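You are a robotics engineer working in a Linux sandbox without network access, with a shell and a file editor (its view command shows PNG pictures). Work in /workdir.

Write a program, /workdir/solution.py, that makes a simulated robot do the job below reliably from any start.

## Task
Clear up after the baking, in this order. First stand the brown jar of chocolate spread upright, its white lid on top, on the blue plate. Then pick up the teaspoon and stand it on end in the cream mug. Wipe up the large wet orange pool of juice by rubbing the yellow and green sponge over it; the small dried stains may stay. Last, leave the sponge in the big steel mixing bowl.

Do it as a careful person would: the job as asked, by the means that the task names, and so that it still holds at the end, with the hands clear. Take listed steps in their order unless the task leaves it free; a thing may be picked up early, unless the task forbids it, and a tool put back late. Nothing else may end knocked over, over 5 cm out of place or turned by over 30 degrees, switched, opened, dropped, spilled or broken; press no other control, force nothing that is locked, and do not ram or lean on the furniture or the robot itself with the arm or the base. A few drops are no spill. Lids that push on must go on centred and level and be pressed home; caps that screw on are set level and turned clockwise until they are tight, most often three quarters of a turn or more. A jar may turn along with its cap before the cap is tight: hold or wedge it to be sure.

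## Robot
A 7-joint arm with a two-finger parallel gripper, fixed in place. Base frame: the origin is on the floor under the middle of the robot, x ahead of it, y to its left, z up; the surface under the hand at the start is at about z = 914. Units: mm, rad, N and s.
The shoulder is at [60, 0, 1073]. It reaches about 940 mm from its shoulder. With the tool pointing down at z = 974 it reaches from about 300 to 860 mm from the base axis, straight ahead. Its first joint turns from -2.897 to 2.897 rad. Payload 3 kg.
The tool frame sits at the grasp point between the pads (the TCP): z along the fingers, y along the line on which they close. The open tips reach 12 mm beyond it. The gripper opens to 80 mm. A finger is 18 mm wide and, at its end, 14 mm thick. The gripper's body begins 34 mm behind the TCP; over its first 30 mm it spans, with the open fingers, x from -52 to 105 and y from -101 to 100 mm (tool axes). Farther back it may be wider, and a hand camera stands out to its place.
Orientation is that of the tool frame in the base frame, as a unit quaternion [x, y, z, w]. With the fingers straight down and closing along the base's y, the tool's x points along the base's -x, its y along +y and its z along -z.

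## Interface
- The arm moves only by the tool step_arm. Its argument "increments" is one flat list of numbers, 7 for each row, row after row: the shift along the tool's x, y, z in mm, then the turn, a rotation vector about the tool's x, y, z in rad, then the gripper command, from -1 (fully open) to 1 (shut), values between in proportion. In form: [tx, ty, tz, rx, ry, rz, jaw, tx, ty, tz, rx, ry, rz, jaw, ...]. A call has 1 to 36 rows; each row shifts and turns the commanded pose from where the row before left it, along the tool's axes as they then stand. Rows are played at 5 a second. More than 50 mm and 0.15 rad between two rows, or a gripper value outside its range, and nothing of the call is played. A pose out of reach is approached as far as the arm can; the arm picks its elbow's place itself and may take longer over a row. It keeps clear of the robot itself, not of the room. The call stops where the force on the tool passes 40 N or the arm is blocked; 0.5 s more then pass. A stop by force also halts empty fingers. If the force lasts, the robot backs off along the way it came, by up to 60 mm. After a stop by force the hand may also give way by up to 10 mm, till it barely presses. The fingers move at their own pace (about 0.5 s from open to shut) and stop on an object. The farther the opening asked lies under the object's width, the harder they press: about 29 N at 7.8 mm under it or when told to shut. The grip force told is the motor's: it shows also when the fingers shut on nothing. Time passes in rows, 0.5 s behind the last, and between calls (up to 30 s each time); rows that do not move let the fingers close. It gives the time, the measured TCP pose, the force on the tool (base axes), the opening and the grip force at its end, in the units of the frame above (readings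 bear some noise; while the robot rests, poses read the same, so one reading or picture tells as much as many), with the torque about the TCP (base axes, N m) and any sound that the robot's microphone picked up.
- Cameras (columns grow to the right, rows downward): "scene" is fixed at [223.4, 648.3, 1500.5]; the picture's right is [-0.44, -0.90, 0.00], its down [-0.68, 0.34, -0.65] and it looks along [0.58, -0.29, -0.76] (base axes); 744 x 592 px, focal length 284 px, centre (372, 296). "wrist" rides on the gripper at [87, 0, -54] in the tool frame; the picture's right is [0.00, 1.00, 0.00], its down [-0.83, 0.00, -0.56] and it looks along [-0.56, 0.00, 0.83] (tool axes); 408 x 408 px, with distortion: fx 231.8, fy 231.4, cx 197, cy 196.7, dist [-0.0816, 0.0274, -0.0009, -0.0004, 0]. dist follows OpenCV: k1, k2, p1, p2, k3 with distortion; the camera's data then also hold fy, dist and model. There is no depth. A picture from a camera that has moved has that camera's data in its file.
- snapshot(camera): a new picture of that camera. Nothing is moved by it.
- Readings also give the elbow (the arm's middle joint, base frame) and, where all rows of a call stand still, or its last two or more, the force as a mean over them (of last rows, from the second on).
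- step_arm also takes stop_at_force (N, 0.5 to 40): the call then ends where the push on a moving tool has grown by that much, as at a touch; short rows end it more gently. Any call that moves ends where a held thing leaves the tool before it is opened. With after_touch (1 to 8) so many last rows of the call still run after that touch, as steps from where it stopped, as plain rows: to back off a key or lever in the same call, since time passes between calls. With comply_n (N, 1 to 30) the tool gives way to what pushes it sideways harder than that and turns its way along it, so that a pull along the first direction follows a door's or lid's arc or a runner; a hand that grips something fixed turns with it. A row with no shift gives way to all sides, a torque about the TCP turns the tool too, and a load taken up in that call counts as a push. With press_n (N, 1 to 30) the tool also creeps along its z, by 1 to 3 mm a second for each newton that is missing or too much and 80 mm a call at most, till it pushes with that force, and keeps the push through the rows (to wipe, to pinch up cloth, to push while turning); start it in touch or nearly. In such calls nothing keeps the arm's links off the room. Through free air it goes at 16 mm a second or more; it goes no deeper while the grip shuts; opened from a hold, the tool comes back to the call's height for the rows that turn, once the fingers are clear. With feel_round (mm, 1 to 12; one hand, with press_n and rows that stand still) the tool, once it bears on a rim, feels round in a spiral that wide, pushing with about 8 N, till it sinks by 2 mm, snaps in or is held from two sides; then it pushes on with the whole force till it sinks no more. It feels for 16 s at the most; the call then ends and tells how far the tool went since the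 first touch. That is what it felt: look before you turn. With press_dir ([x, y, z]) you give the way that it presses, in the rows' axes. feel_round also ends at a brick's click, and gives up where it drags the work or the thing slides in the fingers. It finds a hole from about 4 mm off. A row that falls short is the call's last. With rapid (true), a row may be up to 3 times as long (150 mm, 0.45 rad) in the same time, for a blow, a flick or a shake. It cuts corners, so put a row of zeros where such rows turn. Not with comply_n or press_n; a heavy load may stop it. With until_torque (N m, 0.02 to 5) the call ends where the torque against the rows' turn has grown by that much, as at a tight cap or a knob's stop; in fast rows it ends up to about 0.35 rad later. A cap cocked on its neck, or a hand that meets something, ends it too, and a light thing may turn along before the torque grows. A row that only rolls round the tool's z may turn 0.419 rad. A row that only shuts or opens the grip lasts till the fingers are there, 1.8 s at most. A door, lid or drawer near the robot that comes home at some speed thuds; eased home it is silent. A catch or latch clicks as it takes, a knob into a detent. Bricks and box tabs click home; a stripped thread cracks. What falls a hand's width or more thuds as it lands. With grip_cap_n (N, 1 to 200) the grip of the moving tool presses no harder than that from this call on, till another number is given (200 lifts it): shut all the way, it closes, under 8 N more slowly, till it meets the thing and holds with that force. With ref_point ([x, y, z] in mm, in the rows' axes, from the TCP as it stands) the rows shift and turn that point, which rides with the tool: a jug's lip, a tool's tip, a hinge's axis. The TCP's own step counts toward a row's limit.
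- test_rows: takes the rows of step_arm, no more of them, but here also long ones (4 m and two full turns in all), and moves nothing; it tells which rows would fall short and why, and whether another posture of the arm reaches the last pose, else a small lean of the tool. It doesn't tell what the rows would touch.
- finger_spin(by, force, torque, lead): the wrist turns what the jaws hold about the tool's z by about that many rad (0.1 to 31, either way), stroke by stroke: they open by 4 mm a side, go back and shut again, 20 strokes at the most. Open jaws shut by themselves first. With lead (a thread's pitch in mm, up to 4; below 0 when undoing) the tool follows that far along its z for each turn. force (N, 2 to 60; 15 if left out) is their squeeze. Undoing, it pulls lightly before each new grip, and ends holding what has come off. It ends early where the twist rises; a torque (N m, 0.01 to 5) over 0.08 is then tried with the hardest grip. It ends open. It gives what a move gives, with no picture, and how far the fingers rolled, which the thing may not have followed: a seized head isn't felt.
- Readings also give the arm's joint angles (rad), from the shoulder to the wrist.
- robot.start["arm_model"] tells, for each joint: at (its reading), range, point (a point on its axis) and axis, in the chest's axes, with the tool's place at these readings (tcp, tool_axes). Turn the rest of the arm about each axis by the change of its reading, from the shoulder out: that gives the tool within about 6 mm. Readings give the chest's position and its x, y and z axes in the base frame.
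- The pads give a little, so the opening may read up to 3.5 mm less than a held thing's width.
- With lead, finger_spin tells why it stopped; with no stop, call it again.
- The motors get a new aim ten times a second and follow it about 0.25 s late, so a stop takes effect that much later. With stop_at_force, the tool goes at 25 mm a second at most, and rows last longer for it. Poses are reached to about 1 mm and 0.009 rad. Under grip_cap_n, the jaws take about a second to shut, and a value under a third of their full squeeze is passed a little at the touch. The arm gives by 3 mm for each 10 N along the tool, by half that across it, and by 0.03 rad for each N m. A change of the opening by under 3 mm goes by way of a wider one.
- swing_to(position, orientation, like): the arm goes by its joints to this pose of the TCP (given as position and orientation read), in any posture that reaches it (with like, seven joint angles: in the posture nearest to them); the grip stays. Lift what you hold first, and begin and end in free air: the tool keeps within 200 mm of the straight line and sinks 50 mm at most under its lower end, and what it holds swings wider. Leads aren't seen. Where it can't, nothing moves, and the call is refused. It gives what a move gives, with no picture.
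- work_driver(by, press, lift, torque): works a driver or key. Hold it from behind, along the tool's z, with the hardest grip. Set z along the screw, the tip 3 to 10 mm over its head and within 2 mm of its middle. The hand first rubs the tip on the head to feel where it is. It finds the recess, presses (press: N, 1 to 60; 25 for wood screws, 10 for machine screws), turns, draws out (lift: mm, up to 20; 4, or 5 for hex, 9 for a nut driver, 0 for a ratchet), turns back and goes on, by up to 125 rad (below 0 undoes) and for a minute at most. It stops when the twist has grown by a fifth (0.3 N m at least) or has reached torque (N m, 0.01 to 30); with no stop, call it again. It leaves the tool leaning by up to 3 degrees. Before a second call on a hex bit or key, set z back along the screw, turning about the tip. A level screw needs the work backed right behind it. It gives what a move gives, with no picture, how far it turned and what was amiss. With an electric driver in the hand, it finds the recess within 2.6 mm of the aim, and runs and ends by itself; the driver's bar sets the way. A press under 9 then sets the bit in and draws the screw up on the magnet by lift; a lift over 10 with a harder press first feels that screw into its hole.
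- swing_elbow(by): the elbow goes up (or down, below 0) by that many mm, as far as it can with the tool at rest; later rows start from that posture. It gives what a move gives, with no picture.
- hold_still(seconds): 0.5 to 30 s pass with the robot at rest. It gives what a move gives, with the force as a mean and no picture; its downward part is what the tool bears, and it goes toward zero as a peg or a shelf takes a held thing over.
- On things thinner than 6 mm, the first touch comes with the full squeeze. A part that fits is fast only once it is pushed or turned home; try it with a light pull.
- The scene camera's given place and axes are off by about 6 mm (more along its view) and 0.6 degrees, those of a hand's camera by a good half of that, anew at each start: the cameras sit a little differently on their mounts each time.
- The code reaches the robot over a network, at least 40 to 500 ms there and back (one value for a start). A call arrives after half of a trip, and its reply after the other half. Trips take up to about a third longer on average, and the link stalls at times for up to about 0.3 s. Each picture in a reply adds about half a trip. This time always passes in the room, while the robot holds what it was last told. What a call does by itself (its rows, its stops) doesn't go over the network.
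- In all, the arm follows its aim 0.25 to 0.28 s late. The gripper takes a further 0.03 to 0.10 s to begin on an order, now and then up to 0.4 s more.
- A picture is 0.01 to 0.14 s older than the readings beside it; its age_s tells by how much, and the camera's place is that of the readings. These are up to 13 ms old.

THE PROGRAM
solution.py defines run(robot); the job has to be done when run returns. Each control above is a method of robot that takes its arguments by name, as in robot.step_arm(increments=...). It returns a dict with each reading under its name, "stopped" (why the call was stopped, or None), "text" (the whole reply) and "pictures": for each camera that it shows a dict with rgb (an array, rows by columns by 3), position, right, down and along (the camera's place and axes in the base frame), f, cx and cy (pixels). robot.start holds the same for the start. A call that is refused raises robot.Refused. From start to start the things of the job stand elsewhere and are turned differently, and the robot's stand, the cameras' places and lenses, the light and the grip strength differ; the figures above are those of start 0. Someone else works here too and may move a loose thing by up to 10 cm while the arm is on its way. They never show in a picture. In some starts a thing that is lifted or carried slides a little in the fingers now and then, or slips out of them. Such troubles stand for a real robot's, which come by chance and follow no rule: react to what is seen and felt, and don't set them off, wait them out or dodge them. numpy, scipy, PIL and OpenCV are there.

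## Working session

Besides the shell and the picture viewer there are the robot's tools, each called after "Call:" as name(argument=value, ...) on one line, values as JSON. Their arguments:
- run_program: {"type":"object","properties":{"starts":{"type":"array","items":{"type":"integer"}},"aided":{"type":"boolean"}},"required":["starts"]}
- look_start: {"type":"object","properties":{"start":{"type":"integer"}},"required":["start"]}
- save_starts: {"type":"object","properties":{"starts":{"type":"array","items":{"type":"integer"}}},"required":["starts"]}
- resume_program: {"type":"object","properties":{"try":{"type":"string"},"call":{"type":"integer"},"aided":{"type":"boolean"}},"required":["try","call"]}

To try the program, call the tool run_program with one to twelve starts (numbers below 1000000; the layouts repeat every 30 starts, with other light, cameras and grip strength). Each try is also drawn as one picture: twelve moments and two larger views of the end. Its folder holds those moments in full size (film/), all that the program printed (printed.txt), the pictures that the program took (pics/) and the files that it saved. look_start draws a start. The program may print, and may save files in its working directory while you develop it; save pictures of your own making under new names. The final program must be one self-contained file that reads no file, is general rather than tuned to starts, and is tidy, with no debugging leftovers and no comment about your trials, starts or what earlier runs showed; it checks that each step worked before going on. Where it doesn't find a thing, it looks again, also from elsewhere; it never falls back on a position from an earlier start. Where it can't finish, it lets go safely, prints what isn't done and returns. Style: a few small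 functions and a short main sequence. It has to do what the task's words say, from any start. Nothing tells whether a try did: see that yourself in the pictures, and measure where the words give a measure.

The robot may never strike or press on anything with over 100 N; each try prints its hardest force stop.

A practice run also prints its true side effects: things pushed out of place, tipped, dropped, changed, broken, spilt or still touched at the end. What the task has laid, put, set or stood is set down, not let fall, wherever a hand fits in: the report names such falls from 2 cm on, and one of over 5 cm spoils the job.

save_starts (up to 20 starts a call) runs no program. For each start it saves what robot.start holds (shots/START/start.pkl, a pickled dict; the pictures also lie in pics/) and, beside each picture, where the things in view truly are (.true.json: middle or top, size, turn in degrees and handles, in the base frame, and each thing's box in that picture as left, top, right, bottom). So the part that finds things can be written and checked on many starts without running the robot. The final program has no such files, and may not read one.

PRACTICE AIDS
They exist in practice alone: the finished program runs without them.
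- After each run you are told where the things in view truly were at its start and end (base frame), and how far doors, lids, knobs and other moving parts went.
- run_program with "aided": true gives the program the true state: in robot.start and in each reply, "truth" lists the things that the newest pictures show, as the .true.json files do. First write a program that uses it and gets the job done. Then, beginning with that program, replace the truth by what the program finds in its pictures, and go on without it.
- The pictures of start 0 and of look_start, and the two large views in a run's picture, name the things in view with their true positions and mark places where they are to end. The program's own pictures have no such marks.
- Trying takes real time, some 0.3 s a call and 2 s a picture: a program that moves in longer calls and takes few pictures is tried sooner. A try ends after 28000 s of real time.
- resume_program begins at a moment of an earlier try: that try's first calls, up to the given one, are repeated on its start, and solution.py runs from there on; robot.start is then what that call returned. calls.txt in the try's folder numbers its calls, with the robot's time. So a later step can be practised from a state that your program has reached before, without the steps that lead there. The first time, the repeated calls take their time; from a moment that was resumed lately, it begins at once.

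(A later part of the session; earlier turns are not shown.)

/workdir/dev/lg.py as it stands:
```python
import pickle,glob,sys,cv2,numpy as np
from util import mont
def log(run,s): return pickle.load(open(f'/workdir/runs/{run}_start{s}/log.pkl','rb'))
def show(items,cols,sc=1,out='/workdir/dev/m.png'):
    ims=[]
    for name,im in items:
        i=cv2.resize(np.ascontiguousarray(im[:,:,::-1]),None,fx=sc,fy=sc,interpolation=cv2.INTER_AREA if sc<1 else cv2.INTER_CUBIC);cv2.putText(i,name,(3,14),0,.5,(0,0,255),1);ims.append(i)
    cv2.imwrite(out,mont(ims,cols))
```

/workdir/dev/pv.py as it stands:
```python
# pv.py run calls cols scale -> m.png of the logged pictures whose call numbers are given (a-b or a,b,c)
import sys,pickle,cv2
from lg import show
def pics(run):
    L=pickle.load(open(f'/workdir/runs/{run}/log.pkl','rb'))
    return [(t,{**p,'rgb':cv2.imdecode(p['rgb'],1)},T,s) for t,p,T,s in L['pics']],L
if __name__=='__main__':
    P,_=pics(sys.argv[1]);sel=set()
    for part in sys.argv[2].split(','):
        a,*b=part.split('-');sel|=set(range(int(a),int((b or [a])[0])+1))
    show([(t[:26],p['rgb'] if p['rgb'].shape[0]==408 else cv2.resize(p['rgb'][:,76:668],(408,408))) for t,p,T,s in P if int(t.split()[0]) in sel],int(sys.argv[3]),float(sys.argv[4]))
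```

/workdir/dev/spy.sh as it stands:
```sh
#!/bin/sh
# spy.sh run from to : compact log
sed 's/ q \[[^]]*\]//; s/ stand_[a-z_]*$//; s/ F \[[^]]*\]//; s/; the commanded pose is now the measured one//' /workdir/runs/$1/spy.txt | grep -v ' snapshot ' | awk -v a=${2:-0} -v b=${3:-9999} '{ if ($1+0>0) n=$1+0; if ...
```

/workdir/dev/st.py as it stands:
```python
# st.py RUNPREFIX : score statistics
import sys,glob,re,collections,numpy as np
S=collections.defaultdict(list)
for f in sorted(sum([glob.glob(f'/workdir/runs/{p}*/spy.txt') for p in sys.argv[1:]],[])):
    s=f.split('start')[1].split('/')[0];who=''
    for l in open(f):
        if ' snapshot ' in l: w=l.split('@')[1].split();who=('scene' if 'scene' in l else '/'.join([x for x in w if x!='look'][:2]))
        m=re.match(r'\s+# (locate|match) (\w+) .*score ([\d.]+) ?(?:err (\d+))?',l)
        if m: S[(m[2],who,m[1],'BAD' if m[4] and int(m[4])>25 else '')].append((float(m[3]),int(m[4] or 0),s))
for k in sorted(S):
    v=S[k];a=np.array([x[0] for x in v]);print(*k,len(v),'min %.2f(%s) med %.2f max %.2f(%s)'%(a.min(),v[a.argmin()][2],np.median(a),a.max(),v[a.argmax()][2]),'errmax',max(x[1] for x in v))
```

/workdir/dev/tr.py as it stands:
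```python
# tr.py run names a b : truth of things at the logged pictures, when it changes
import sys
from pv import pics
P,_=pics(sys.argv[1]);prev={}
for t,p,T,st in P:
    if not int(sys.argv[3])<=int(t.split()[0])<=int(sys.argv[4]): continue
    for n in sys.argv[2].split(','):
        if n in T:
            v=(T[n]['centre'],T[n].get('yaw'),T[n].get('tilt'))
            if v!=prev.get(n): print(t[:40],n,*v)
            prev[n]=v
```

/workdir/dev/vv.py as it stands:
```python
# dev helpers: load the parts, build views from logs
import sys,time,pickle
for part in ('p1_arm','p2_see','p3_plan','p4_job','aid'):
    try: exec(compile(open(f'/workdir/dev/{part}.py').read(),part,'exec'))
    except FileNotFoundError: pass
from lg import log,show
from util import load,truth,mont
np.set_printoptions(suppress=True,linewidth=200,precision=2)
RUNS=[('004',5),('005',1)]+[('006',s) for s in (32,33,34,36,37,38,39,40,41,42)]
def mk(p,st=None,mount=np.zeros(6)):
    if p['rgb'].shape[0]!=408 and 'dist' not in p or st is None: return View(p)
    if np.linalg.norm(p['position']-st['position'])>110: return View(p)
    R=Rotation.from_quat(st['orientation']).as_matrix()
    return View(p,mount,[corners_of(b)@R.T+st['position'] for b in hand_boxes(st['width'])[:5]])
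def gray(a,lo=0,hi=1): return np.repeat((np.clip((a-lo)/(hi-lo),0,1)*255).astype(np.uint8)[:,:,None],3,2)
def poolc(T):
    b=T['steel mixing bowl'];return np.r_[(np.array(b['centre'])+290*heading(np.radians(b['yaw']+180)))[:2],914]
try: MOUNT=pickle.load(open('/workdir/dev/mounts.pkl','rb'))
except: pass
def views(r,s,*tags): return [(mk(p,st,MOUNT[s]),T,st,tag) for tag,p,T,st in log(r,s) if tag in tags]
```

Call:
run_program(starts=[113,119,120,121,122,123,124,125,126,127,128,129], aided=true)

```text
start 113: the program ran to its end; ended at 332 s after 163 calls; force stops 0; side effects: none; picture: runs/013_start113/film.png
truly, at the start (base frame, mm): choc spread jar middle [320.0, 470.0, 973.0], turned 0.0 degrees; side plate middle [690.0, 403.0, 924.0], turned 99.0 degrees; teaspoon middle [72.0, 744.0, 921.0], turned -113.0 degrees; mug middle [158.0, 880.0, 961.0], turned 167.0 degrees; sponge middle [19.0, 587.0, 930.0]; steel mixing bowl middle [320.0, 470.0, 976.0], turned 0.0 degrees; can lid middle [-240.0, 680.0, 1024.0], turned 0.0 degrees; coffee pod middle [-155.0, 615.0, 936.0], turned 0.0 degrees; pod jar lid middle [-340.0, 640.0, 1028.0], turned 62.0 degrees; food can middle [-240.0, 680.0, 968.0], turned 0.0 degrees; coffee pod middle [-155.0, 690.0, 936.0], turned 40.0 degrees; pod jar middle [-340.0, 640.0, 975.0], turned 62.0 degrees
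truly, at the end (base frame, mm): choc spread jar middle [687.0, 404.0, 975.0], turned -28.0 degrees; side plate middle [690.0, 403.0, 924.0], turned 99.0 degrees; teaspoon middle [179.0, 898.0, 985.0], turned -96.0 degrees; mug middle [158.0, 880.0, 961.0], turned 167.0 degrees; sponge middle [323.0, 478.0, 936.0]; steel mixing bowl middle [320.0, 470.0, 976.0], turned 0.0 degrees; side plate middle [360.0, 710.0, 924.0], turned 0.0 degrees; lid middle [687.0, 404.0, 1024.0], turned -28.0 degrees
truly, parts that move: degreaser trigger turns from 0 (shut) to 22 (open) degrees: -0 at the start, -0 to -0 on the way, -0 at the end
stand_spoon_in_mug: the spoon is no longer under the hand
All done.
t 331.6 calls 163

start 119: the program ran to its end; ended at 262 s after 148 calls; force stops 0; side effects: none; picture: runs/013_start119/film.png
truly, at the start (base frame, mm): choc spread jar middle [453.0, 141.0, 973.0], turned -45.0 degrees; side plate middle [723.0, -180.0, 924.0], turned 153.0 degrees; teaspoon middle [304.0, 495.0, 921.0], turned -152.0 degrees; mug middle [523.0, 530.0, 961.0], turned -120.0 degrees; sponge middle [148.0, 512.0, 930.0]; steel mixing bowl middle [453.0, 141.0, 976.0], turned -45.0 degrees; lid middle [453.0, 141.0, 1021.0], turned -45.0 degrees
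truly, at the end (base frame, mm): choc spread jar middle [726.0, -182.0, 975.0], turned -80.0 degrees; side plate middle [723.0, -180.0, 924.0], turned 153.0 degrees; teaspoon middle [549.0, 563.0, 986.0], turned -125.0 degrees; mug middle [523.0, 530.0, 961.0], turned -120.0 degrees; sponge middle [455.0, 142.0, 934.0]; steel mixing bowl middle [453.0, 141.0, 976.0], turned -45.0 degrees; side plate middle [651.0, 283.0, 924.0], turned -45.0 degrees
truly, parts that move: coffee drawer slides from 0 (shut) to 380 (open) mm: 0 at the start, 0 to 0 on the way, 0 at the end; utensil drawer slides from 0 (shut) to 380 (open) mm: 0 at the start, 0 to 0 on the way, 0 at the end; degreaser trigger turns from 0 (shut) to 22 (open) degrees: -0 at the start, -0 to -0 on the way, -0 at the end
All done.
t 261.4 calls 148

start 120: the program ran to its end; ended at 242 s after 126 calls; force stops 0; side effects: none; picture: runs/013_start120/film.png
truly, at the start (base frame, mm): choc spread jar middle [453.0, 212.0, 973.0], turned -45.0 degrees; side plate middle [741.0, -85.0, 924.0], turned -62.0 degrees; teaspoon middle [363.0, 464.0, 921.0], turned -177.0 degrees; mug middle [548.0, 595.0, 961.0], turned -66.0 degrees; sponge middle [395.0, 676.0, 930.0]; steel mixing bowl middle [453.0, 212.0, 976.0], turned -45.0 degrees; can lid middle [205.0, 757.0, 1024.0], turned -45.0 degrees; coffee pod middle [219.0, 651.0, 936.0], turned -45.0 degrees; pod jar lid middle [106.0, 799.0, 1028.0], turned 17.0 degrees; coffee pod middle [272.0, 704.0, 936.0], turned -5.0 degrees; food can middle [205.0, 757.0, 968.0], turned -45.0 degrees
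truly, at the end (base frame, mm): choc spread jar middle [740.0, -83.0, 975.0], turned -82.0 degrees; side plate middle [741.0, -85.0, 924.0], turned -62.0 degrees; teaspoon middle [556.0, 628.0, 985.0], turned -126.0 degrees; mug middle [548.0, 595.0, 961.0], turned -66.0 degrees; sponge middle [455.0, 212.0, 934.0]; steel mixing bowl middle [453.0, 212.0, 976.0], turned -45.0 degrees; side plate middle [651.0, 354.0, 924.0], turned -45.0 degrees
truly, parts that move: degreaser trigger turns from 0 (shut) to 22 (open) degrees: -0 at the start, -0 to -0 on the way, -0 at the end
All done.
t 241.2 calls 126

start 121: the program ran to its end; ended at 255 s after 149 calls; force stops 0; side effects: none; picture: runs/013_start121/film.png
truly, at the start (base frame, mm): choc spread jar middle [488.0, 177.0, 973.0], turned -45.0 degrees; side plate middle [718.0, -65.0, 924.0], turned -52.0 degrees; teaspoon middle [422.0, 390.0, 921.0], turned -163.0 degrees; mug middle [548.0, 544.0, 961.0], turned 111.0 degrees; sponge middle [378.0, 567.0, 930.0]; steel mixing bowl middle [488.0, 177.0, 976.0], turned -45.0 degrees; can lid middle [240.0, 721.0, 1024.0], turned -45.0 degrees; pod jar lid middle [141.0, 764.0, 1028.0], turned 17.0 degrees
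truly, at the end (base frame, mm): choc spread jar middle [719.0, -66.0, 975.0], turned -73.0 degrees; side plate middle [718.0, -65.0, 924.0], turned -52.0 degrees; teaspoon middle [573.0, 540.0, 985.0], turned -133.0 degrees; mug middle [548.0, 544.0, 961.0], turned 111.0 degrees; sponge middle [490.0, 176.0, 934.0]; steel mixing bowl middle [488.0, 177.0, 976.0], turned -45.0 degrees; side plate middle [686.0, 318.0, 924.0], turned -45.0 degrees; lid middle [719.0, -66.0, 1024.0], turned -73.0 degrees
truly, parts that move: coffee drawer slides from 0 (shut) to 380 (open) mm: 0 at the start, 0 to 0 on the way, 0 at the end; degreaser trigger turns from 0 (shut) to 22 (open) degrees: -0 at the start, -0 to -0 on the way, -0 at the end
All done.
t 254.8 calls 149

start 122: the program ran to its end; ended at 321 s after 153 calls; force stops 0; side effects: none; picture: runs/013_start122/film.png
truly, at the start (base frame, mm): choc spread jar middle [420.0, -170.0, 973.0], turned -90.0 degrees; side plate middle [368.0, -502.0, 924.0], turned -118.0 degrees; teaspoon middle [564.0, 116.0, 921.0], turned 52.0 degrees; mug middle [855.0, -35.0, 961.0], turned 63.0 degrees; sponge middle [703.0, 95.0, 930.0]; steel mixing bowl middle [420.0, -170.0, 976.0], turned -90.0 degrees; lid middle [420.0, -170.0, 1021.0], turned -90.0 degrees
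truly, at the end (base frame, mm): choc spread jar middle [368.0, -502.0, 975.0], turned -123.0 degrees; side plate middle [368.0, -502.0, 924.0], turned -118.0 degrees; teaspoon middle [871.0, -57.0, 987.0], turned 168.0 degrees; mug middle [855.0, -35.0, 961.0], turned 63.0 degrees; sponge middle [422.0, -171.0, 934.0]; steel mixing bowl middle [420.0, -170.0, 976.0], turned -90.0 degrees; side plate middle [660.0, -210.0, 924.0], turned -90.0 degrees; lid middle [368.0, -502.0, 1024.0], turned -123.0 degrees
truly, parts that move: degreaser trigger turns from 0 (shut) to 22 (open) degrees: -0 at the start, -0 to -0 on the way, -0 at the end
All done.
t 320.4 calls 153

start 123: the program ran to its end; ended at 323 s after 177 calls; force stops 0; side effects: none; picture: runs/013_start123/film.png
truly, at the start (base frame, mm): choc spread jar middle [520.0, -220.0, 973.0], turned -90.0 degrees; side plate middle [536.0, -468.0, 924.0], turned -177.0 degrees; teaspoon middle [679.0, 4.0, 921.0], turned -119.0 degrees; mug middle [921.0, -63.0, 961.0], turned 102.0 degrees; sponge middle [780.0, 60.0, 930.0]; steel mixing bowl middle [520.0, -220.0, 976.0], turned -90.0 degrees; lid middle [520.0, -220.0, 1021.0], turned -90.0 degrees
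truly, at the end (base frame, mm): choc spread jar middle [538.0, -470.0, 975.0], turned -109.0 degrees; side plate middle [536.0, -468.0, 924.0], turned -177.0 degrees; teaspoon middle [946.0, -88.0, 985.0], turned 168.0 degrees; mug middle [921.0, -63.0, 961.0], turned 102.0 degrees; sponge middle [522.0, -221.0, 934.0]; steel mixing bowl middle [520.0, -220.0, 976.0], turned -90.0 degrees; lid middle [538.0, -470.0, 1024.0], turned -109.0 degrees; side plate middle [760.0, -260.0, 924.0], turned -90.0 degrees
truly, parts that move: coffee drawer slides from 0 (shut) to 380 (open) mm: 0 at the start, 0 to 0 on the way, 0 at the end; utensil drawer slides from 0 (shut) to 380 (open) mm: 0 at the start, 0 to 0 on the way, 0 at the end
All done.
t 322.5 calls 177

start 124: the program ran to its end; ended at 238 s after 137 calls; force stops 0; side effects: none; picture: runs/013_start124/film.png
truly, at the start (base frame, mm): choc spread jar middle [488.0, 177.0, 973.0], turned -45.0 degrees; side plate middle [733.0, -84.0, 924.0], turned -38.0 degrees; teaspoon middle [567.0, 462.0, 921.0], turned 147.0 degrees; mug middle [699.0, 580.0, 961.0], turned 31.0 degrees; sponge middle [375.0, 585.0, 930.0]; steel mixing bowl middle [488.0, 177.0, 976.0], turned -45.0 degrees; lid middle [488.0, 177.0, 1021.0], turned -45.0 degrees; side plate middle [686.0, 318.0, 924.0], turned -45.0 degrees
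truly, at the end (base frame, mm): choc spread jar middle [734.0, -81.0, 975.0], turned -75.0 degrees; side plate middle [733.0, -84.0, 924.0], turned -38.0 degrees; teaspoon middle [700.0, 586.0, 985.0], turned -132.0 degrees; mug middle [699.0, 580.0, 961.0], turned 31.0 degrees; sponge middle [488.0, 179.0, 934.0]; steel mixing bowl middle [488.0, 177.0, 976.0], turned -45.0 degrees; side plate middle [686.0, 318.0, 924.0], turned -45.0 degrees; lid middle [734.0, -81.0, 1024.0], turned -75.0 degrees
All done.
t 238.3 calls 137

start 125: the program ran to its end; ended at 194 s after 114 calls; force stops 0; side effects: none; picture: runs/013_start125/film.png
truly, at the start (base frame, mm): choc spread jar middle [417.0, 177.0, 973.0], turned -45.0 degrees; side plate middle [677.0, -113.0, 924.0], turned 164.0 degrees; teaspoon middle [286.0, 429.0, 921.0], turned -61.0 degrees; mug middle [567.0, 568.0, 961.0], turned 50.0 degrees; sponge middle [455.0, 421.0, 930.0]; steel mixing bowl middle [417.0, 177.0, 976.0], turned -45.0 degrees; lid middle [417.0, 177.0, 1021.0], turned -45.0 degrees
truly, at the end (base frame, mm): choc spread jar middle [678.0, -113.0, 975.0], turned -82.0 degrees; side plate middle [677.0, -113.0, 924.0], turned 163.0 degrees; teaspoon middle [575.0, 568.0, 986.0], turned -135.0 degrees; mug middle [567.0, 568.0, 961.0], turned 50.0 degrees; sponge middle [411.0, 175.0, 935.0]; steel mixing bowl middle [417.0, 177.0, 976.0], turned -45.0 degrees; side plate middle [615.0, 318.0, 924.0], turned -45.0 degrees; lid middle [678.0, -113.0, 1024.0], turned -82.0 degrees
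truly, parts that move: coffee drawer slides from 0 (shut) to 380 (open) mm: 0 at the start, 0 to 0 on the way, 0 at the end; degreaser trigger turns from 0 (shut) to 22 (open) degrees: -0 at the start, -0 to -0 on the way, -0 at the end
All done.
t 193.9 calls 114

start 126: the program ran to its end; ended at 310 s after 193 calls; force stops 0; side effects: none; picture: runs/013_start126/film.png
truly, at the start (base frame, mm): choc spread jar middle [420.0, -270.0, 973.0], turned -90.0 degrees; side plate middle [387.0, -647.0, 924.0], turned -43.0 degrees; teaspoon middle [587.0, -15.0, 921.0], turned 174.0 degrees; mug middle [688.0, -121.0, 961.0], turned -81.0 degrees; sponge middle [725.0, 38.0, 930.0]; steel mixing bowl middle [420.0, -270.0, 976.0], turned -90.0 degrees; can lid middle [630.0, 290.0, 1024.0], turned -90.0 degrees; pod jar lid middle [590.0, 390.0, 1028.0], turned -28.0 degrees; coffee pod middle [565.0, 205.0, 936.0], turned -90.0 degrees; food can middle [630.0, 290.0, 968.0], turned -90.0 degrees; pod jar middle [590.0, 390.0, 975.0], turned -28.0 degrees; coffee pod middle [640.0, 205.0, 936.0], turned -50.0 degrees
truly, at the end (base frame, mm): choc spread jar middle [387.0, -648.0, 975.0], turned -116.0 degrees; side plate middle [387.0, -647.0, 924.0], turned -43.0 degrees; teaspoon middle [707.0, -109.0, 986.0], turned 159.0 degrees; mug middle [688.0, -121.0, 961.0], turned -81.0 degrees; sponge middle [420.0, -271.0, 934.0]; steel mixing bowl middle [420.0, -270.0, 976.0], turned -90.0 degrees; side plate middle [660.0, -310.0, 924.0], turned -90.0 degrees; lid middle [387.0, -648.0, 1024.0], turned -116.0 degrees
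truly, parts that move: coffee drawer slides from 0 (shut) to 380 (open) mm: 0 at the start, 0 to 0 on the way, 0 at the end; degreaser trigger turns from 0 (shut) to 22 (open) degrees: -0 at the start, -0 to -0 on the way, -0 at the end; utensil drawer slides from 0 (shut) to 380 (open) mm: 0 at the start, 0 to 0 on the way, 0 at the end
All done.
t 310.1 calls 193

start 127: the program ran to its end; ended at 350 s after 200 calls; force stops 0; side effects: none; picture: runs/013_start127/film.png
truly, at the start (base frame, mm): choc spread jar middle [523.0, 141.0, 973.0], turned -45.0 degrees; side plate middle [717.0, -127.0, 924.0], turned -20.0 degrees; teaspoon middle [564.0, 605.0, 921.0], turned 97.0 degrees; mug middle [648.0, 481.0, 961.0], turned 38.0 degrees; sponge middle [393.0, 511.0, 930.0]; steel mixing bowl middle [523.0, 141.0, 976.0], turned -45.0 degrees; lid middle [523.0, 141.0, 1021.0], turned -45.0 degrees
truly, at the end (base frame, mm): choc spread jar middle [719.0, -128.0, 975.0], turned -75.0 degrees; side plate middle [717.0, -127.0, 924.0], turned -20.0 degrees; teaspoon middle [657.0, 476.0, 986.0], turned -161.0 degrees; mug middle [648.0, 481.0, 961.0], turned 38.0 degrees; sponge middle [526.0, 142.0, 934.0]; steel mixing bowl middle [523.0, 141.0, 976.0], turned -45.0 degrees; side plate middle [721.0, 283.0, 924.0], turned -45.0 degrees; lid middle [719.0, -128.0, 1024.0], turned -75.0 degrees
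truly, parts that move: coffee drawer slides from 0 (shut) to 380 (open) mm: 0 at the start, 0 to 0 on the way, 0 at the end; utensil drawer slides from 0 (shut) to 380 (open) mm: 0 at the start, 0 to 0 on the way, 0 at the end; degreaser trigger turns from 0 (shut) to 22 (open) degrees: -0 at the start, -0 to -0 on the way, -0 at the end
stand_jar_on_plate: the arm stopped on its way (stopped in row 6: the held thing left the tool; the commanded pose is now the measured one)
stand_jar_on_plate: the arm stopped on its way (stopped in row 6: the held thing left the tool; the commanded pose is now the measured one)
All done.
t 350.2 calls 200

start 128: the program ran to its end; ended at 255 s after 130 calls; force stops 0; side effects: none; picture: runs/013_start128/film.png
truly, at the start (base frame, mm): choc spread jar middle [420.0, -170.0, 973.0], turned -90.0 degrees; side plate middle [407.0, -604.0, 924.0], turned -103.0 degrees; teaspoon middle [561.0, 118.0, 921.0], turned -54.0 degrees; mug middle [706.0, 6.0, 961.0], turned -168.0 degrees; sponge middle [689.0, 127.0, 930.0]; steel mixing bowl middle [420.0, -170.0, 976.0], turned -90.0 degrees; lid middle [420.0, -170.0, 1021.0], turned -90.0 degrees
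truly, at the end (base frame, mm): choc spread jar middle [408.0, -605.0, 975.0], turned -125.0 degrees; side plate middle [407.0, -604.0, 924.0], turned -103.0 degrees; teaspoon middle [746.0, 3.0, 986.0], turned 163.0 degrees; mug middle [706.0, 6.0, 961.0], turned -168.0 degrees; sponge middle [423.0, -171.0, 934.0]; steel mixing bowl middle [420.0, -170.0, 976.0], turned -90.0 degrees; side plate middle [660.0, -210.0, 924.0], turned -90.0 degrees
truly, parts that move: coffee drawer slides from 0 (shut) to 380 (open) mm: 0 at the start, 0 to 0 on the way, 0 at the end; degreaser trigger turns from 0 (shut) to 22 (open) degrees: -0 at the start, -0 to -0 on the way, -0 at the end; utensil drawer slides from 0 (shut) to 380 (open) mm: 0 at the start, 0 to 0 on the way, 0 at the end
All done.
t 255.0 calls 130

start 129: the program ran to its end; ended at 512 s after 271 calls; force stops 0; side effects: none; picture: runs/013_start129/film.png
truly, at the start (base frame, mm): choc spread jar middle [523.0, 141.0, 973.0], turned -45.0 degrees; side plate middle [759.0, -134.0, 924.0], turned -8.0 degrees; teaspoon middle [503.0, 384.0, 921.0], turned 68.0 degrees; mug middle [549.0, 574.0, 961.0], turned -167.0 degrees; sponge middle [360.0, 525.0, 930.0]; steel mixing bowl middle [523.0, 141.0, 976.0], turned -45.0 degrees; pod jar lid middle [177.0, 728.0, 1028.0], turned 17.0 degrees; can lid middle [276.0, 686.0, 1024.0], turned -45.0 degrees
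truly, at the end (base frame, mm): choc spread jar middle [761.0, -133.0, 975.0], turned -72.0 degrees; side plate middle [759.0, -134.0, 924.0], turned -8.0 degrees; teaspoon middle [584.0, 594.0, 986.0], turned -133.0 degrees; mug middle [549.0, 574.0, 961.0], turned -167.0 degrees; sponge middle [516.0, 138.0, 935.0]; steel mixing bowl middle [523.0, 141.0, 976.0], turned -45.0 degrees; side plate middle [721.0, 283.0, 924.0], turned -45.0 degrees; lid middle [761.0, -133.0, 1024.0], turned -72.0 degrees
truly, parts that move: coffee drawer slides from 0 (shut) to 380 (open) mm: 0 at the start, 0 to 0 on the way, 0 at the end; degreaser trigger turns from 0 (shut) to 22 (open) degrees: -0 at the start, -0 to -0 on the way, -0 at the end; utensil drawer slides from 0 (shut) to 380 (open) mm: 0 at the start, 0 to 0 on the way, 0 at the end
leave_sponge_in_bowl: the bowl is nowhere to be seen
All done.
t 511.3 calls 271
```

```bash
cd /workdir; cp solution.py dev/old/sol_run013.py; dev/spy.sh 013_start127 17 52 | grep -v "#.*locate\|fit_lid" | cut -c1-150; dev/spy.sh 013_start129 | grep "bowl" | grep "#" | head -30; python3 dev/st.py 013 | cut -c1-200
```

```text
17 step_ 20.5 [522, 142, 1019] w 80.1 0.2 @ feel grip_jar
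18 step_ 21.7 [522, 141, 1019] w 73.0 22.2 @ grip grip_jar
19 step_ 23.9 [522, 141, 1157] w 0.0 17.8 stopped in row 6: the held thing left the tool @ move back_out grip_jar
   # TROUBLE the arm stopped on its way (stopped in row 6: the held thing left the tool)
20 step_ 25.1 [522, 141, 1157] w 30.3 0.0 @ grip release let_go
21 step_ 25.9 [522, 141, 1157] w 30.3 0.1 @ move back_out let_go
22 step_ 27.8 [470, 126, 1224] w 30.3 0.1 @ move travel find
23 swing 32.7 [482, -83, 1224] w 30.3 0.1 @ swing travel find
24 step_ 34.9 [708, -127, 1156] w 30.3 0.1 @ move travel find
26 step_ 36.4 [708, -127, 1158] w 79.9 0.1 @ grip grip_jar
27 step_ 39.2 [521, 141, 1215] w 79.9 0.1 @ move travel find grip_jar
29 step_ 40.3 [522, 130, 1200] w 79.9 0.0 @ move grip_jar
31 step_ 43.5 [524, 129, 1151] w 79.9 0.1 @ move grip_jar
33 step_ 46.9 [522, 129, 1111] w 79.9 0.1 @ move grip_jar
35 step_ 48.5 [524, 129, 1076] w 79.9 0.1 @ move grip_jar
37 step_ 49.6 [524, 130, 1055] w 79.9 0.1 @ move grip_jar
38 step_ 51.6 [524, 129, 1019] w 79.9 0.0 @ feel grip_jar
39 step_ 52.9 [525, 129, 1019] w 73.1 22.4 @ grip grip_jar
40 step_ 54.9 [524, 128, 1151] w 0.1 15.9 stopped in row 6: the held thing left the tool @ move back_out grip_jar
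   # TROUBLE the arm stopped on its way (stopped in row 6: the held thing left the tool)
41 step_ 56.3 [524, 128, 1151] w 29.7 0.1 @ grip release let_go
42 step_ 57.2 [524, 131, 1157] w 29.7 0.1 @ move back_out let_go
43 step_ 59.0 [474, 116, 1224] w 29.7 0.1 @ move travel find
44 swing 64.0 [482, -82, 1224] w 29.7 0.1 @ swing travel find
45 step_ 66.2 [708, -126, 1157] w 29.7 0.1 @ move travel find
47 step_ 67.7 [708, -126, 1157] w 79.8 0.0 @ grip grip_jar
48 step_ 70.7 [523, 130, 1214] w 79.8 0.0 @ move travel find grip_jar
50 step_ 71.7 [515, 151, 1201] w 79.8 0.0 @ move grip_jar
52 step_ 74.9 [515, 152, 1152] w 79.8 0.1 @ move grip_jar
   # locate bowl n=1 [524.5 142.    0. ] score 0.61 err 2
   # locate bowl n=1 [522.5 140.5   0. ] score 0.34 err 1
   # locate bowl n=1 [517.  144.5   0. ] score 0.31 err 7
   # locate bowl n=1 [523.5 140.5   0. ] score 0.34 err 1
   # locate bowl n=5 [464.54 104.6    0.  ] score 0.11 err 69
   # locate bowl n=1 [ 318.5 -742.5    0. ] score 0.35 err 907
   # locate bowl n=1 [ 230.5 -644.     0. ] score 0.22 err 838
   # locate bowl n=5 [524.28  44.34   0.  ] score 0.11 err 97
   # locate bowl n=1 [-374.5 -691.5    0. ] score 0.29 err 1224
   # locate bowl n=5 [355.49 874.01   0.  ] score 0.10 err 752
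   # locate bowl n=1 [ 197.5 -779.     0. ] score 0.48 err 976
   # locate bowl n=1 [ 140.  -664.5    0. ] score 0.22 err 892
   # locate bowl n=5 [ 300.17 -272.15    0.  ] score 0.09 err 469
   # locate bowl n=1 [-124. -430.    0.] score 0.30 err 863
   # locate bowl n=1 [ -37.  -383.5    0. ] score 0.20 err 767
   # locate bowl n=5 [261.89 894.24   0.  ] score 0.10 err 797
   # TROUBLE the bowl is nowhere to be seen
   # locate bowl n=1 [522.5 140.5   0. ] score 0.35 err 1
   # match bowl off [2. 0.] score 0.34
bowl find/grip_jar locate  14 min 0.55(121) med 0.61 max 0.70(123) errmax 9
bowl find/leave_sponge_in_bowl locate  14 min 0.34(129) med 0.46 max 0.54(113) errmax 2
bowl find/leave_sponge_in_bowl locate BAD 3 min 0.20(129) med 0.22 max 0.22(129) errmax 892
bowl leave_sponge_in_bowl match  12 min 0.34(129) med 0.43 max 0.53(113) errmax 0
bowl scene locate  1 min 0.31(129) med 0.31 max 0.31(129) errmax 7
bowl scene locate BAD 4 min 0.29(129) med 0.32 max 0.48(129) errmax 1224
bowl sweep/guesses locate BAD 5 min 0.09(129) med 0.10 max 0.11(129) errmax 797
jar find/grip_jar locate  14 min 0.92(127) med 0.94 max 0.96(122) errmax 8
jar find/grip_jar locate BAD 1 min 0.27(123) med 0.27 max 0.27(123) errmax 242
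jar scene locate  11 min 0.67(129) med 0.73 max 0.94(113) errmax 15
jar scene locate BAD 2 min 0.37(122) med 0.48 max 0.60(123) errmax 613
jar stand_jar_on_plate locate  12 min 0.87(113) med 0.91 max 0.92(121) errmax 2
jar sweep/guesses locate  1 min 0.68(123) med 0.68 max 0.68(123) errmax 4
jar sweep/guesses locate BAD 1 min 0.24(122) med 0.24 max 0.24(122) errmax 202
mug find/lower_spoon locate  12 min 0.49(123) med 0.68 max 0.81(127) errmax 4
mug find/spoon_in_mug locate  24 min 0.43(123) med 0.64 max 0.74(127) errmax 4
mug find/survey locate  12 min 0.45(123) med 0.64 max 0.77(128) errmax 5
mug lower_spoon/stand_spoon_in_mug match  12 min 0.32(122) med 0.55 max 0.63(119) errmax 0
mug sweep/survey locate  12 min 0.32(123) med 0.48 max 0.65(127) errmax 4
plate carry_jar/stand_jar_on_plate locate  24 min 0.50(119) med 0.52 max 0.55(119) errmax 2
plate find/stand_jar_on_plate locate  14 min 0.68(125) med 0.74 max 0.98(113) errmax 7
plate scene locate  12 min 0.51(124) med 0.94 max 0.96(126) errmax 22
plate stand_jar_on_plate locate  12 min 0.81(124) med 0.82 max 0.83(121) errmax 2
pool find/wipe_pool locate  12 min 0.73(123) med 0.76 max 0.78(120) errmax 0
pool sweep/survey locate  12 min 0.47(122) med 0.69 max 0.75(113) errmax 0
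sponge find/grip_spoon locate  19 min 0.00(113) med 0.92 max 0.93(121) errmax 8
sponge find/grip_spoon locate BAD 2 min 0.09(127) med 0.18 max 0.28(124) errmax 42
sponge find/hold_sponge locate  25 min 0.07(126) med 0.92 max 0.94(127) errmax 10
sponge find/survey locate  12 min 0.78(121) med 0.92 max 0.94(127) errmax 2
sponge leave_sponge_in_bowl locate  12 min 0.83(126) med 0.86 max 0.89(128) errmax 3
sponge reach_for/hold_sponge locate  13 min 0.92(127) med 0.93 max 0.94(120) errmax 2
sponge reach_for/hold_sponge match  13 min 0.85(126) med 0.88 max 0.91(121) errmax 0
sponge scene locate  14 min 0.34(126) med 0.86 max 0.92(121) errmax 21
sponge scene locate BAD 4 min 0.13(126) med 0.24 max 0.84(123) errmax 294
sponge sweep/guesses locate  3 min 0.72(126) med 0.88 max 0.90(129) errmax 3
sponge sweep/guesses locate BAD 3 min 0.00(123) med 0.00 max 0.00(123) errmax 870
spoon find/grip_spoon locate  22 min 0.43(113) med 0.72 max 0.83(119) errmax 25
spoon reach_for/grip_spoon locate  21 min 0.49(128) med 0.69 max 0.78(120) errmax 12
spoon reach_for/grip_spoon match  21 min 0.00(113) med 0.49 max 0.72(120) errmax 0
spoon sweep/guesses locate  1 min 0.57(113) med 0.57 max 0.57(113) errmax 1
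spoon sweep/survey locate  12 min 0.56(123) med 0.64 max 0.72(119) errmax 8
```

View /workdir/runs/013_start127/film.png

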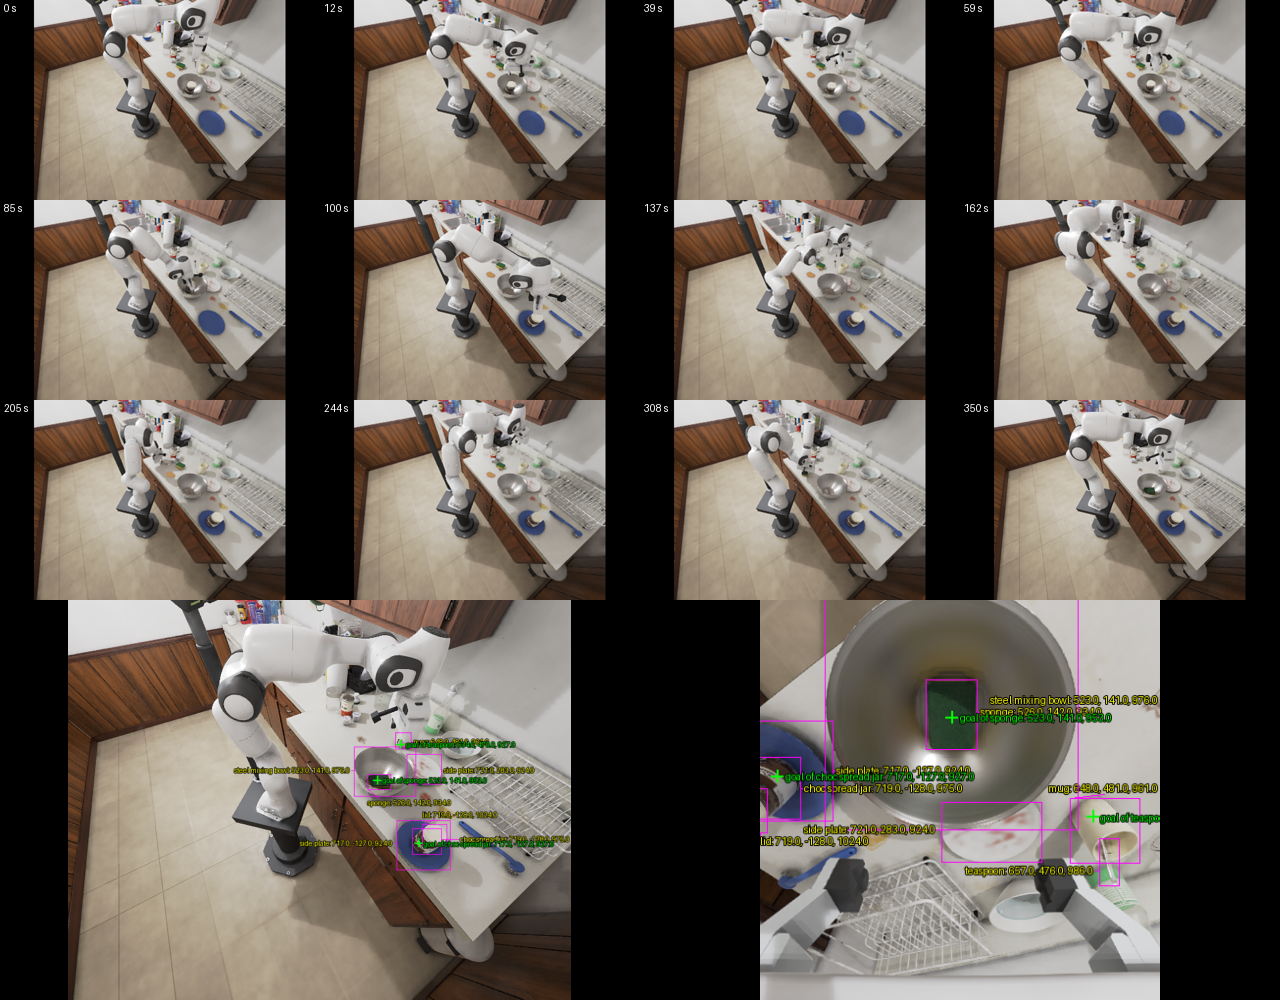

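```bash
cd /workdir; for s in 123 126; do echo == $s; grep "#" runs/013_start$s/spy.txt | grep "sponge\|jar\|TROUB" | cut -c1-110 | head -24; done; echo; grep -H "locate spoon" runs/013_*/spy.txt | awk '$NF>5 || $(NF-2)<0.56' | cut -c6-110; grep -H "fit_held\|handle_score" runs/013_*/spy.txt | awk '{print $NF}' | sort -n | head -12 | tr '\n' ' '; grep -H "fit_lid" runs/013_*/spy.txt | awk '{print $NF}' | sort -n | head -5 | tr '\n' ' '
```

```text
== 123
   # locate jar n=1 [ 532.  -461.5    0. ] score 0.60 err 242
   # locate jar n=1 [ 608. -445.    0.] score 0.27 err 242
   # locate jar n=5 [ 517.95 -223.58    0.  ] score 0.68 err 4
   # locate jar n=1 [ 517.95 -221.08    0.  ] score 0.95 err 2
   # locate jar n=1 [ 536. -469.    0.] score 0.92 err 2
   # locate sponge n=1 [ 989.5  -122.      0.69] score 0.33 err 278
   # locate sponge n=5 [ 500.26 -229.78    0.  ] score 0.00 err 403
   # locate sponge n=1 [755.   40.    1.4] score 0.84 err 32
   # locate sponge n=1 [778.5   60.     1.37] score 0.91 err 2
   # locate sponge n=1 [778.5   60.     1.37] score 0.93 err 2
   # locate sponge n=1 [772.    61.     1.37] score 0.93 err 8
   # locate sponge n=1 [778.    59.5    1.37] score 0.92 err 2
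   # sponge_grips 0 
   # sponge_shift [-91.22  77.97   0.  ]
   # locate sponge n=1 [693.   138.5    1.34] score 0.61 err 2
   # locate sponge n=1 [690.5  138.5    1.37] score 0.92 err 2
   # sponge_grips 12 (array([690.5 , 138.5 , 936.  ,   4.51,   0.  ]), 33)
   # locate sponge n=1 [690.5  138.5    1.37] score 0.93 err 2
   # match sponge off [ 0.  -1.5] score 0.86
   # locate sponge n=1 [ 521.95 -220.08    2.7 ] score 0.88 err 1
== 126
   # locate jar n=1 [ 427. -268.    0.] score 0.77 err 7
   # locate jar n=1 [ 419. -272.    0.] score 0.93 err 2
   # locate jar n=1 [ 385.5 -648.     0. ] score 0.89 err 2
   # locate sponge n=1 [ 966.5  -129.      0.27] score 0.13 err 294
   # locate sponge n=5 [ 348.71 -571.18    0.  ] score 0.00 err 716
   # locate sponge n=1 [ 966.5  -129.      0.27] score 0.16 err 294
   # locate sponge n=5 [ 168.78 -630.69    0.  ] score 0.00 err 870
   # locate sponge n=1 [737.5   33.5    1.43] score 0.34 err 13
   # locate sponge n=5 [721.79  37.6    1.46] score 0.72 err 3
   # locate sponge n=1 [724.29  39.1    1.47] score 0.92 err 1
   # locate sponge n=1 [721.79  38.1    1.47] score 0.93 err 3
   # locate sponge n=1 [717.79  39.1    1.44] score 0.93 err 7
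   # locate sponge n=1 [724.29  38.1    1.47] score 0.91 err 1
   # sponge_grips 0 
   # sponge_shift [-101.91   63.36    0.  ]
   # locate sponge n=1 [630.29 100.6    1.57] score 0.07 err 5
   # locate sponge n=1 [633.5  101.     1.47] score 0.80 err 8
   # locate sponge n=1 [625.   102.5    1.47] score 0.92 err 1
   # sponge_grips 12 (array([625.  , 102.5 , 936.  ,   4.61,   0.  ]), 31)
   # locate sponge n=1 [625.   102.5    1.47] score 0.93 err 1
   # match sponge off [ 0.  -1.5] score 0.85
   # locate sponge n=1 [ 420.  -270.5    2.5] score 0.83 err 0

013_start113/spy.txt:   # locate spoon n=1 [ 72.07 809.31   4.23] score 0.55 err 12
013_start113/spy.txt:   # locate spoon n=1 [181.57 667.81   4.87] score 0.43 err 25
013_start113/spy.txt:   # locate spoon n=1 [184.51 652.22   4.87] score 0.50 err 9
013_start119/spy.txt:   # locate spoon n=1 [310.95 496.82   3.67] score 0.58 err 7
013_start125/spy.txt:   # locate spoon n=5 [293.65 425.85   5.27] score 0.67 err 8
013_start127/spy.txt:   # locate spoon n=5 [561.53 599.07   1.63] score 0.60 err 6
013_start128/spy.txt:   # locate spoon n=1 [562.27 115.51   5.34] score 0.49 err 3
0.54 0.55 0.59 0.61 0.61 0.62 0.63 0.63 0.64 0.66 0.67 0.67 0.98 0.98 0.98 0.99 0.99 
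```

```bash
cd /workdir; dev/spy.sh 013_start113 40 85 | grep "#\|TOUCH" | cut -c1-120; cd dev; python3 tr.py 013_start113 teaspoon 40 90; grep "snapshot" ../runs/013_start113/spy.txt | awk '$1>=48 && $1<=80' | cut -c1-60; grep -B1 "locate spoon n=1 \[562.27" ../runs/013_start128/spy.txt | cut -c1-50
```

```text
   # locate spoon n=5 [ 75.57 742.81   4.3 ] score 0.62 err 4
   # locate mug n=5 [179.07 878.81   0.  ] score 0.37 err 4
   # locate pool n=5 [ 26.57 461.81   0.  ] score 0.75 
   # locate mug n=1 [177.57 878.81   0.  ] score 0.55 err 3
   # locate spoon n=1 [ 74.57 746.81   4.3 ] score 0.71 err 4
   # locate sponge n=1 [ 18.5 588.5   0. ] score 0.00 err 2
   # grips_to_stand 0 
   # grips_to_shift 14 (array([ 85.79, 772.46, 927.  ,   4.3 ,   0.  ]), 29, 36.0)
   # locate spoon n=1 [ 72.07 745.81   4.3 ] score 0.74 err 2
   # match spoon off [0. 0.] score 0.00
   # TROUBLE the spoon is no longer under the hand
   # locate spoon n=1 [ 67.07 796.81   4.2 ] score 0.69 err 3
   # locate sponge n=1 [ 18.5 588.5   0. ] score 0.00 err 2
   # grips_to_stand 0 
   # grips_to_shift 6 (array([ 80.8 , 821.21, 929.12,   4.2 ,  -0.3 ]), 25, 36.0)
   # locate spoon n=1 [ 72.07 809.31   4.23] score 0.55 err 12
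   # match spoon off [-1.5 -3. ] score 0.44
68 step_ 125.9 [85, 834, 928] w 36.2 0.0 TOUCH @ feel touch_down grip_spoon
   # way_to_lay_spoon [167.42 682.47 929.12   4.56  -0.3 ]
77 step_ 146.7 [168, 683, 934] w 1.4 29.1 TOUCH @ feel touch_down shift_spoon
   # locate spoon n=1 [181.57 667.81   4.87] score 0.43 err 25
40 look sweep survey stand_spoon_in_mug teaspoon [72.0, 744.0, 921.0] -113.0 0
55 look reach_for grip_spoon stand_spoon teaspoon [65.0, 799.0, 921.0] -117.0 18
81 look find grip_spoon stand_spoon_in_m teaspoon [184.0, 643.0, 921.0] -85.0 13
48 snapshot wrist  @ look find grip_spoon stand_spoon_in_mug
51 snapshot wrist  @ look reach_for grip_spoon stand_spoon_i
55 snapshot wrist  @ look reach_for grip_spoon stand_spoon_i
59 snapshot wrist  @ look find grip_spoon stand_spoon_in_mug
62 snapshot wrist  @ look reach_for grip_spoon stand_spoon_i
66 snapshot wrist  @ look reach_for grip_spoon stand_spoon_i
46 snapshot wrist  @ look find grip_spoon stand_sp
   # locate spoon n=1 [562.27 115.51   5.34] score
--
51 snapshot wrist  @ look reach_for grip_spoon sta
   # locate spoon n=1 [562.27 115.51   5.34] score
```

```bash
cd /workdir/dev; ./spy.sh 013_start113 66 100 | cut -c1-130; cat > t29.py <<'E'
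from vv import *
from pv import pics
P,L=pics('013_start113');o=[(t[:20],p['rgb']) for t,p,T,st in P if int(t.split()[0]) in(59,62,66,81)]
P,L=pics('013_start128');o+=[(t[:20],p['rgb']) for t,p,T,st in P if int(t.split()[0]) in(46,51)]
show(o,3,1.1)
E
python3 t29.py
```

```text
67 step_ 123.6 [86, 834, 934] w 36.4 0.1 @ feel touch_down grip_spoon
68 step_ 125.9 [85, 834, 928] w 36.2 0.0 TOUCH @ feel touch_down grip_spoon
69 step_ 127.3 [86, 834, 928] w 26.7 0.0 @ grip grip_spoon
70 step_ 128.8 [86, 834, 928] w 16.5 0.1 @ grip grip_spoon
71 step_ 130.3 [84, 835, 934] w 1.4 29.9 @ grip grip_spoon
72 step_ 132.3 [86, 834, 1033] w 1.4 29.7 @ move back_out lift grip_spoon
   # way_to_lay_spoon [167.42 682.47 929.12   4.56  -0.3 ]
73 step_ 138.5 [166, 682, 1041] w 1.4 28.6 @ move travel shift_spoon
74 step_ 140.6 [169, 682, 1009] w 1.4 29.3 @ feel shift_spoon
75 step_ 142.7 [168, 682, 978] w 1.4 29.2 @ feel shift_spoon
76 step_ 144.5 [167, 682, 955] w 1.4 28.2 @ feel shift_spoon
77 step_ 146.7 [168, 683, 934] w 1.4 29.1 TOUCH @ feel touch_down shift_spoon
78 step_ 148.4 [167, 684, 934] w 36.2 0.1 @ grip release shift_spoon
79 step_ 150.5 [168, 682, 1039] w 36.2 0.1 @ move back_out shift_spoon
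80 step_ 154.0 [163, 651, 1214] w 36.2 0.0 @ move travel find grip_spoon
   # locate spoon n=1 [181.57 667.81   4.87] score 0.43 err 25
82 step_ 158.1 [199, 352, 1239] w 36.2 0.1 @ move travel sweep guesses find grip_spoon
84 step_ 160.5 [232, 491, 1228] w 36.2 0.0 @ move travel sweep guesses find grip_spoon
86 step_ 162.7 [131, 445, 1269] w 36.2 0.0 @ move travel sweep guesses find grip_spoon
88 step_ 165.1 [47, 522, 1230] w 36.2 0.0 @ move travel sweep guesses find grip_spoon
90 step_ 167.6 [37, 378, 1239] w 36.2 0.1 @ move travel sweep guesses find grip_spoon
   # locate spoon n=5 [184.51 643.72   4.86] score 0.57 err 1
92 step_ 172.9 [185, 644, 1215] w 36.2 0.1 @ move travel find grip_spoon
   # locate spoon n=1 [184.51 652.22   4.87] score 0.50 err 9
   # locate sponge n=1 [ 18.5 588.5   0. ] score 0.00 err 2
   # grips_to_stand 2 (array([177.92, 693.7 , 929.56,   4.87,   0.4 ]), 14, 36.0)
94 step_ 175.9 [184, 644, 1213] w 36.2 0.0 @ grip reach_for grip_spoon
95 step_ 180.4 [152, 650, 1038] w 36.2 0.1 @ move travel reach_for grip_spoon
   # locate spoon n=1 [184.51 642.22   4.83] score 0.64 err 1
97 step_ 183.6 [152, 642, 1010] w 36.2 0.1 @ feel reach_for grip_spoon
98 step_ 186.1 [166, 662, 980] w 36.2 0.0 @ feel reach_for grip_spoon
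99 step_ 188.6 [179, 683, 955] w 36.2 0.0 @ feel reach_for grip_spoon
   # match spoon off [0. 3.] score 0.61
```

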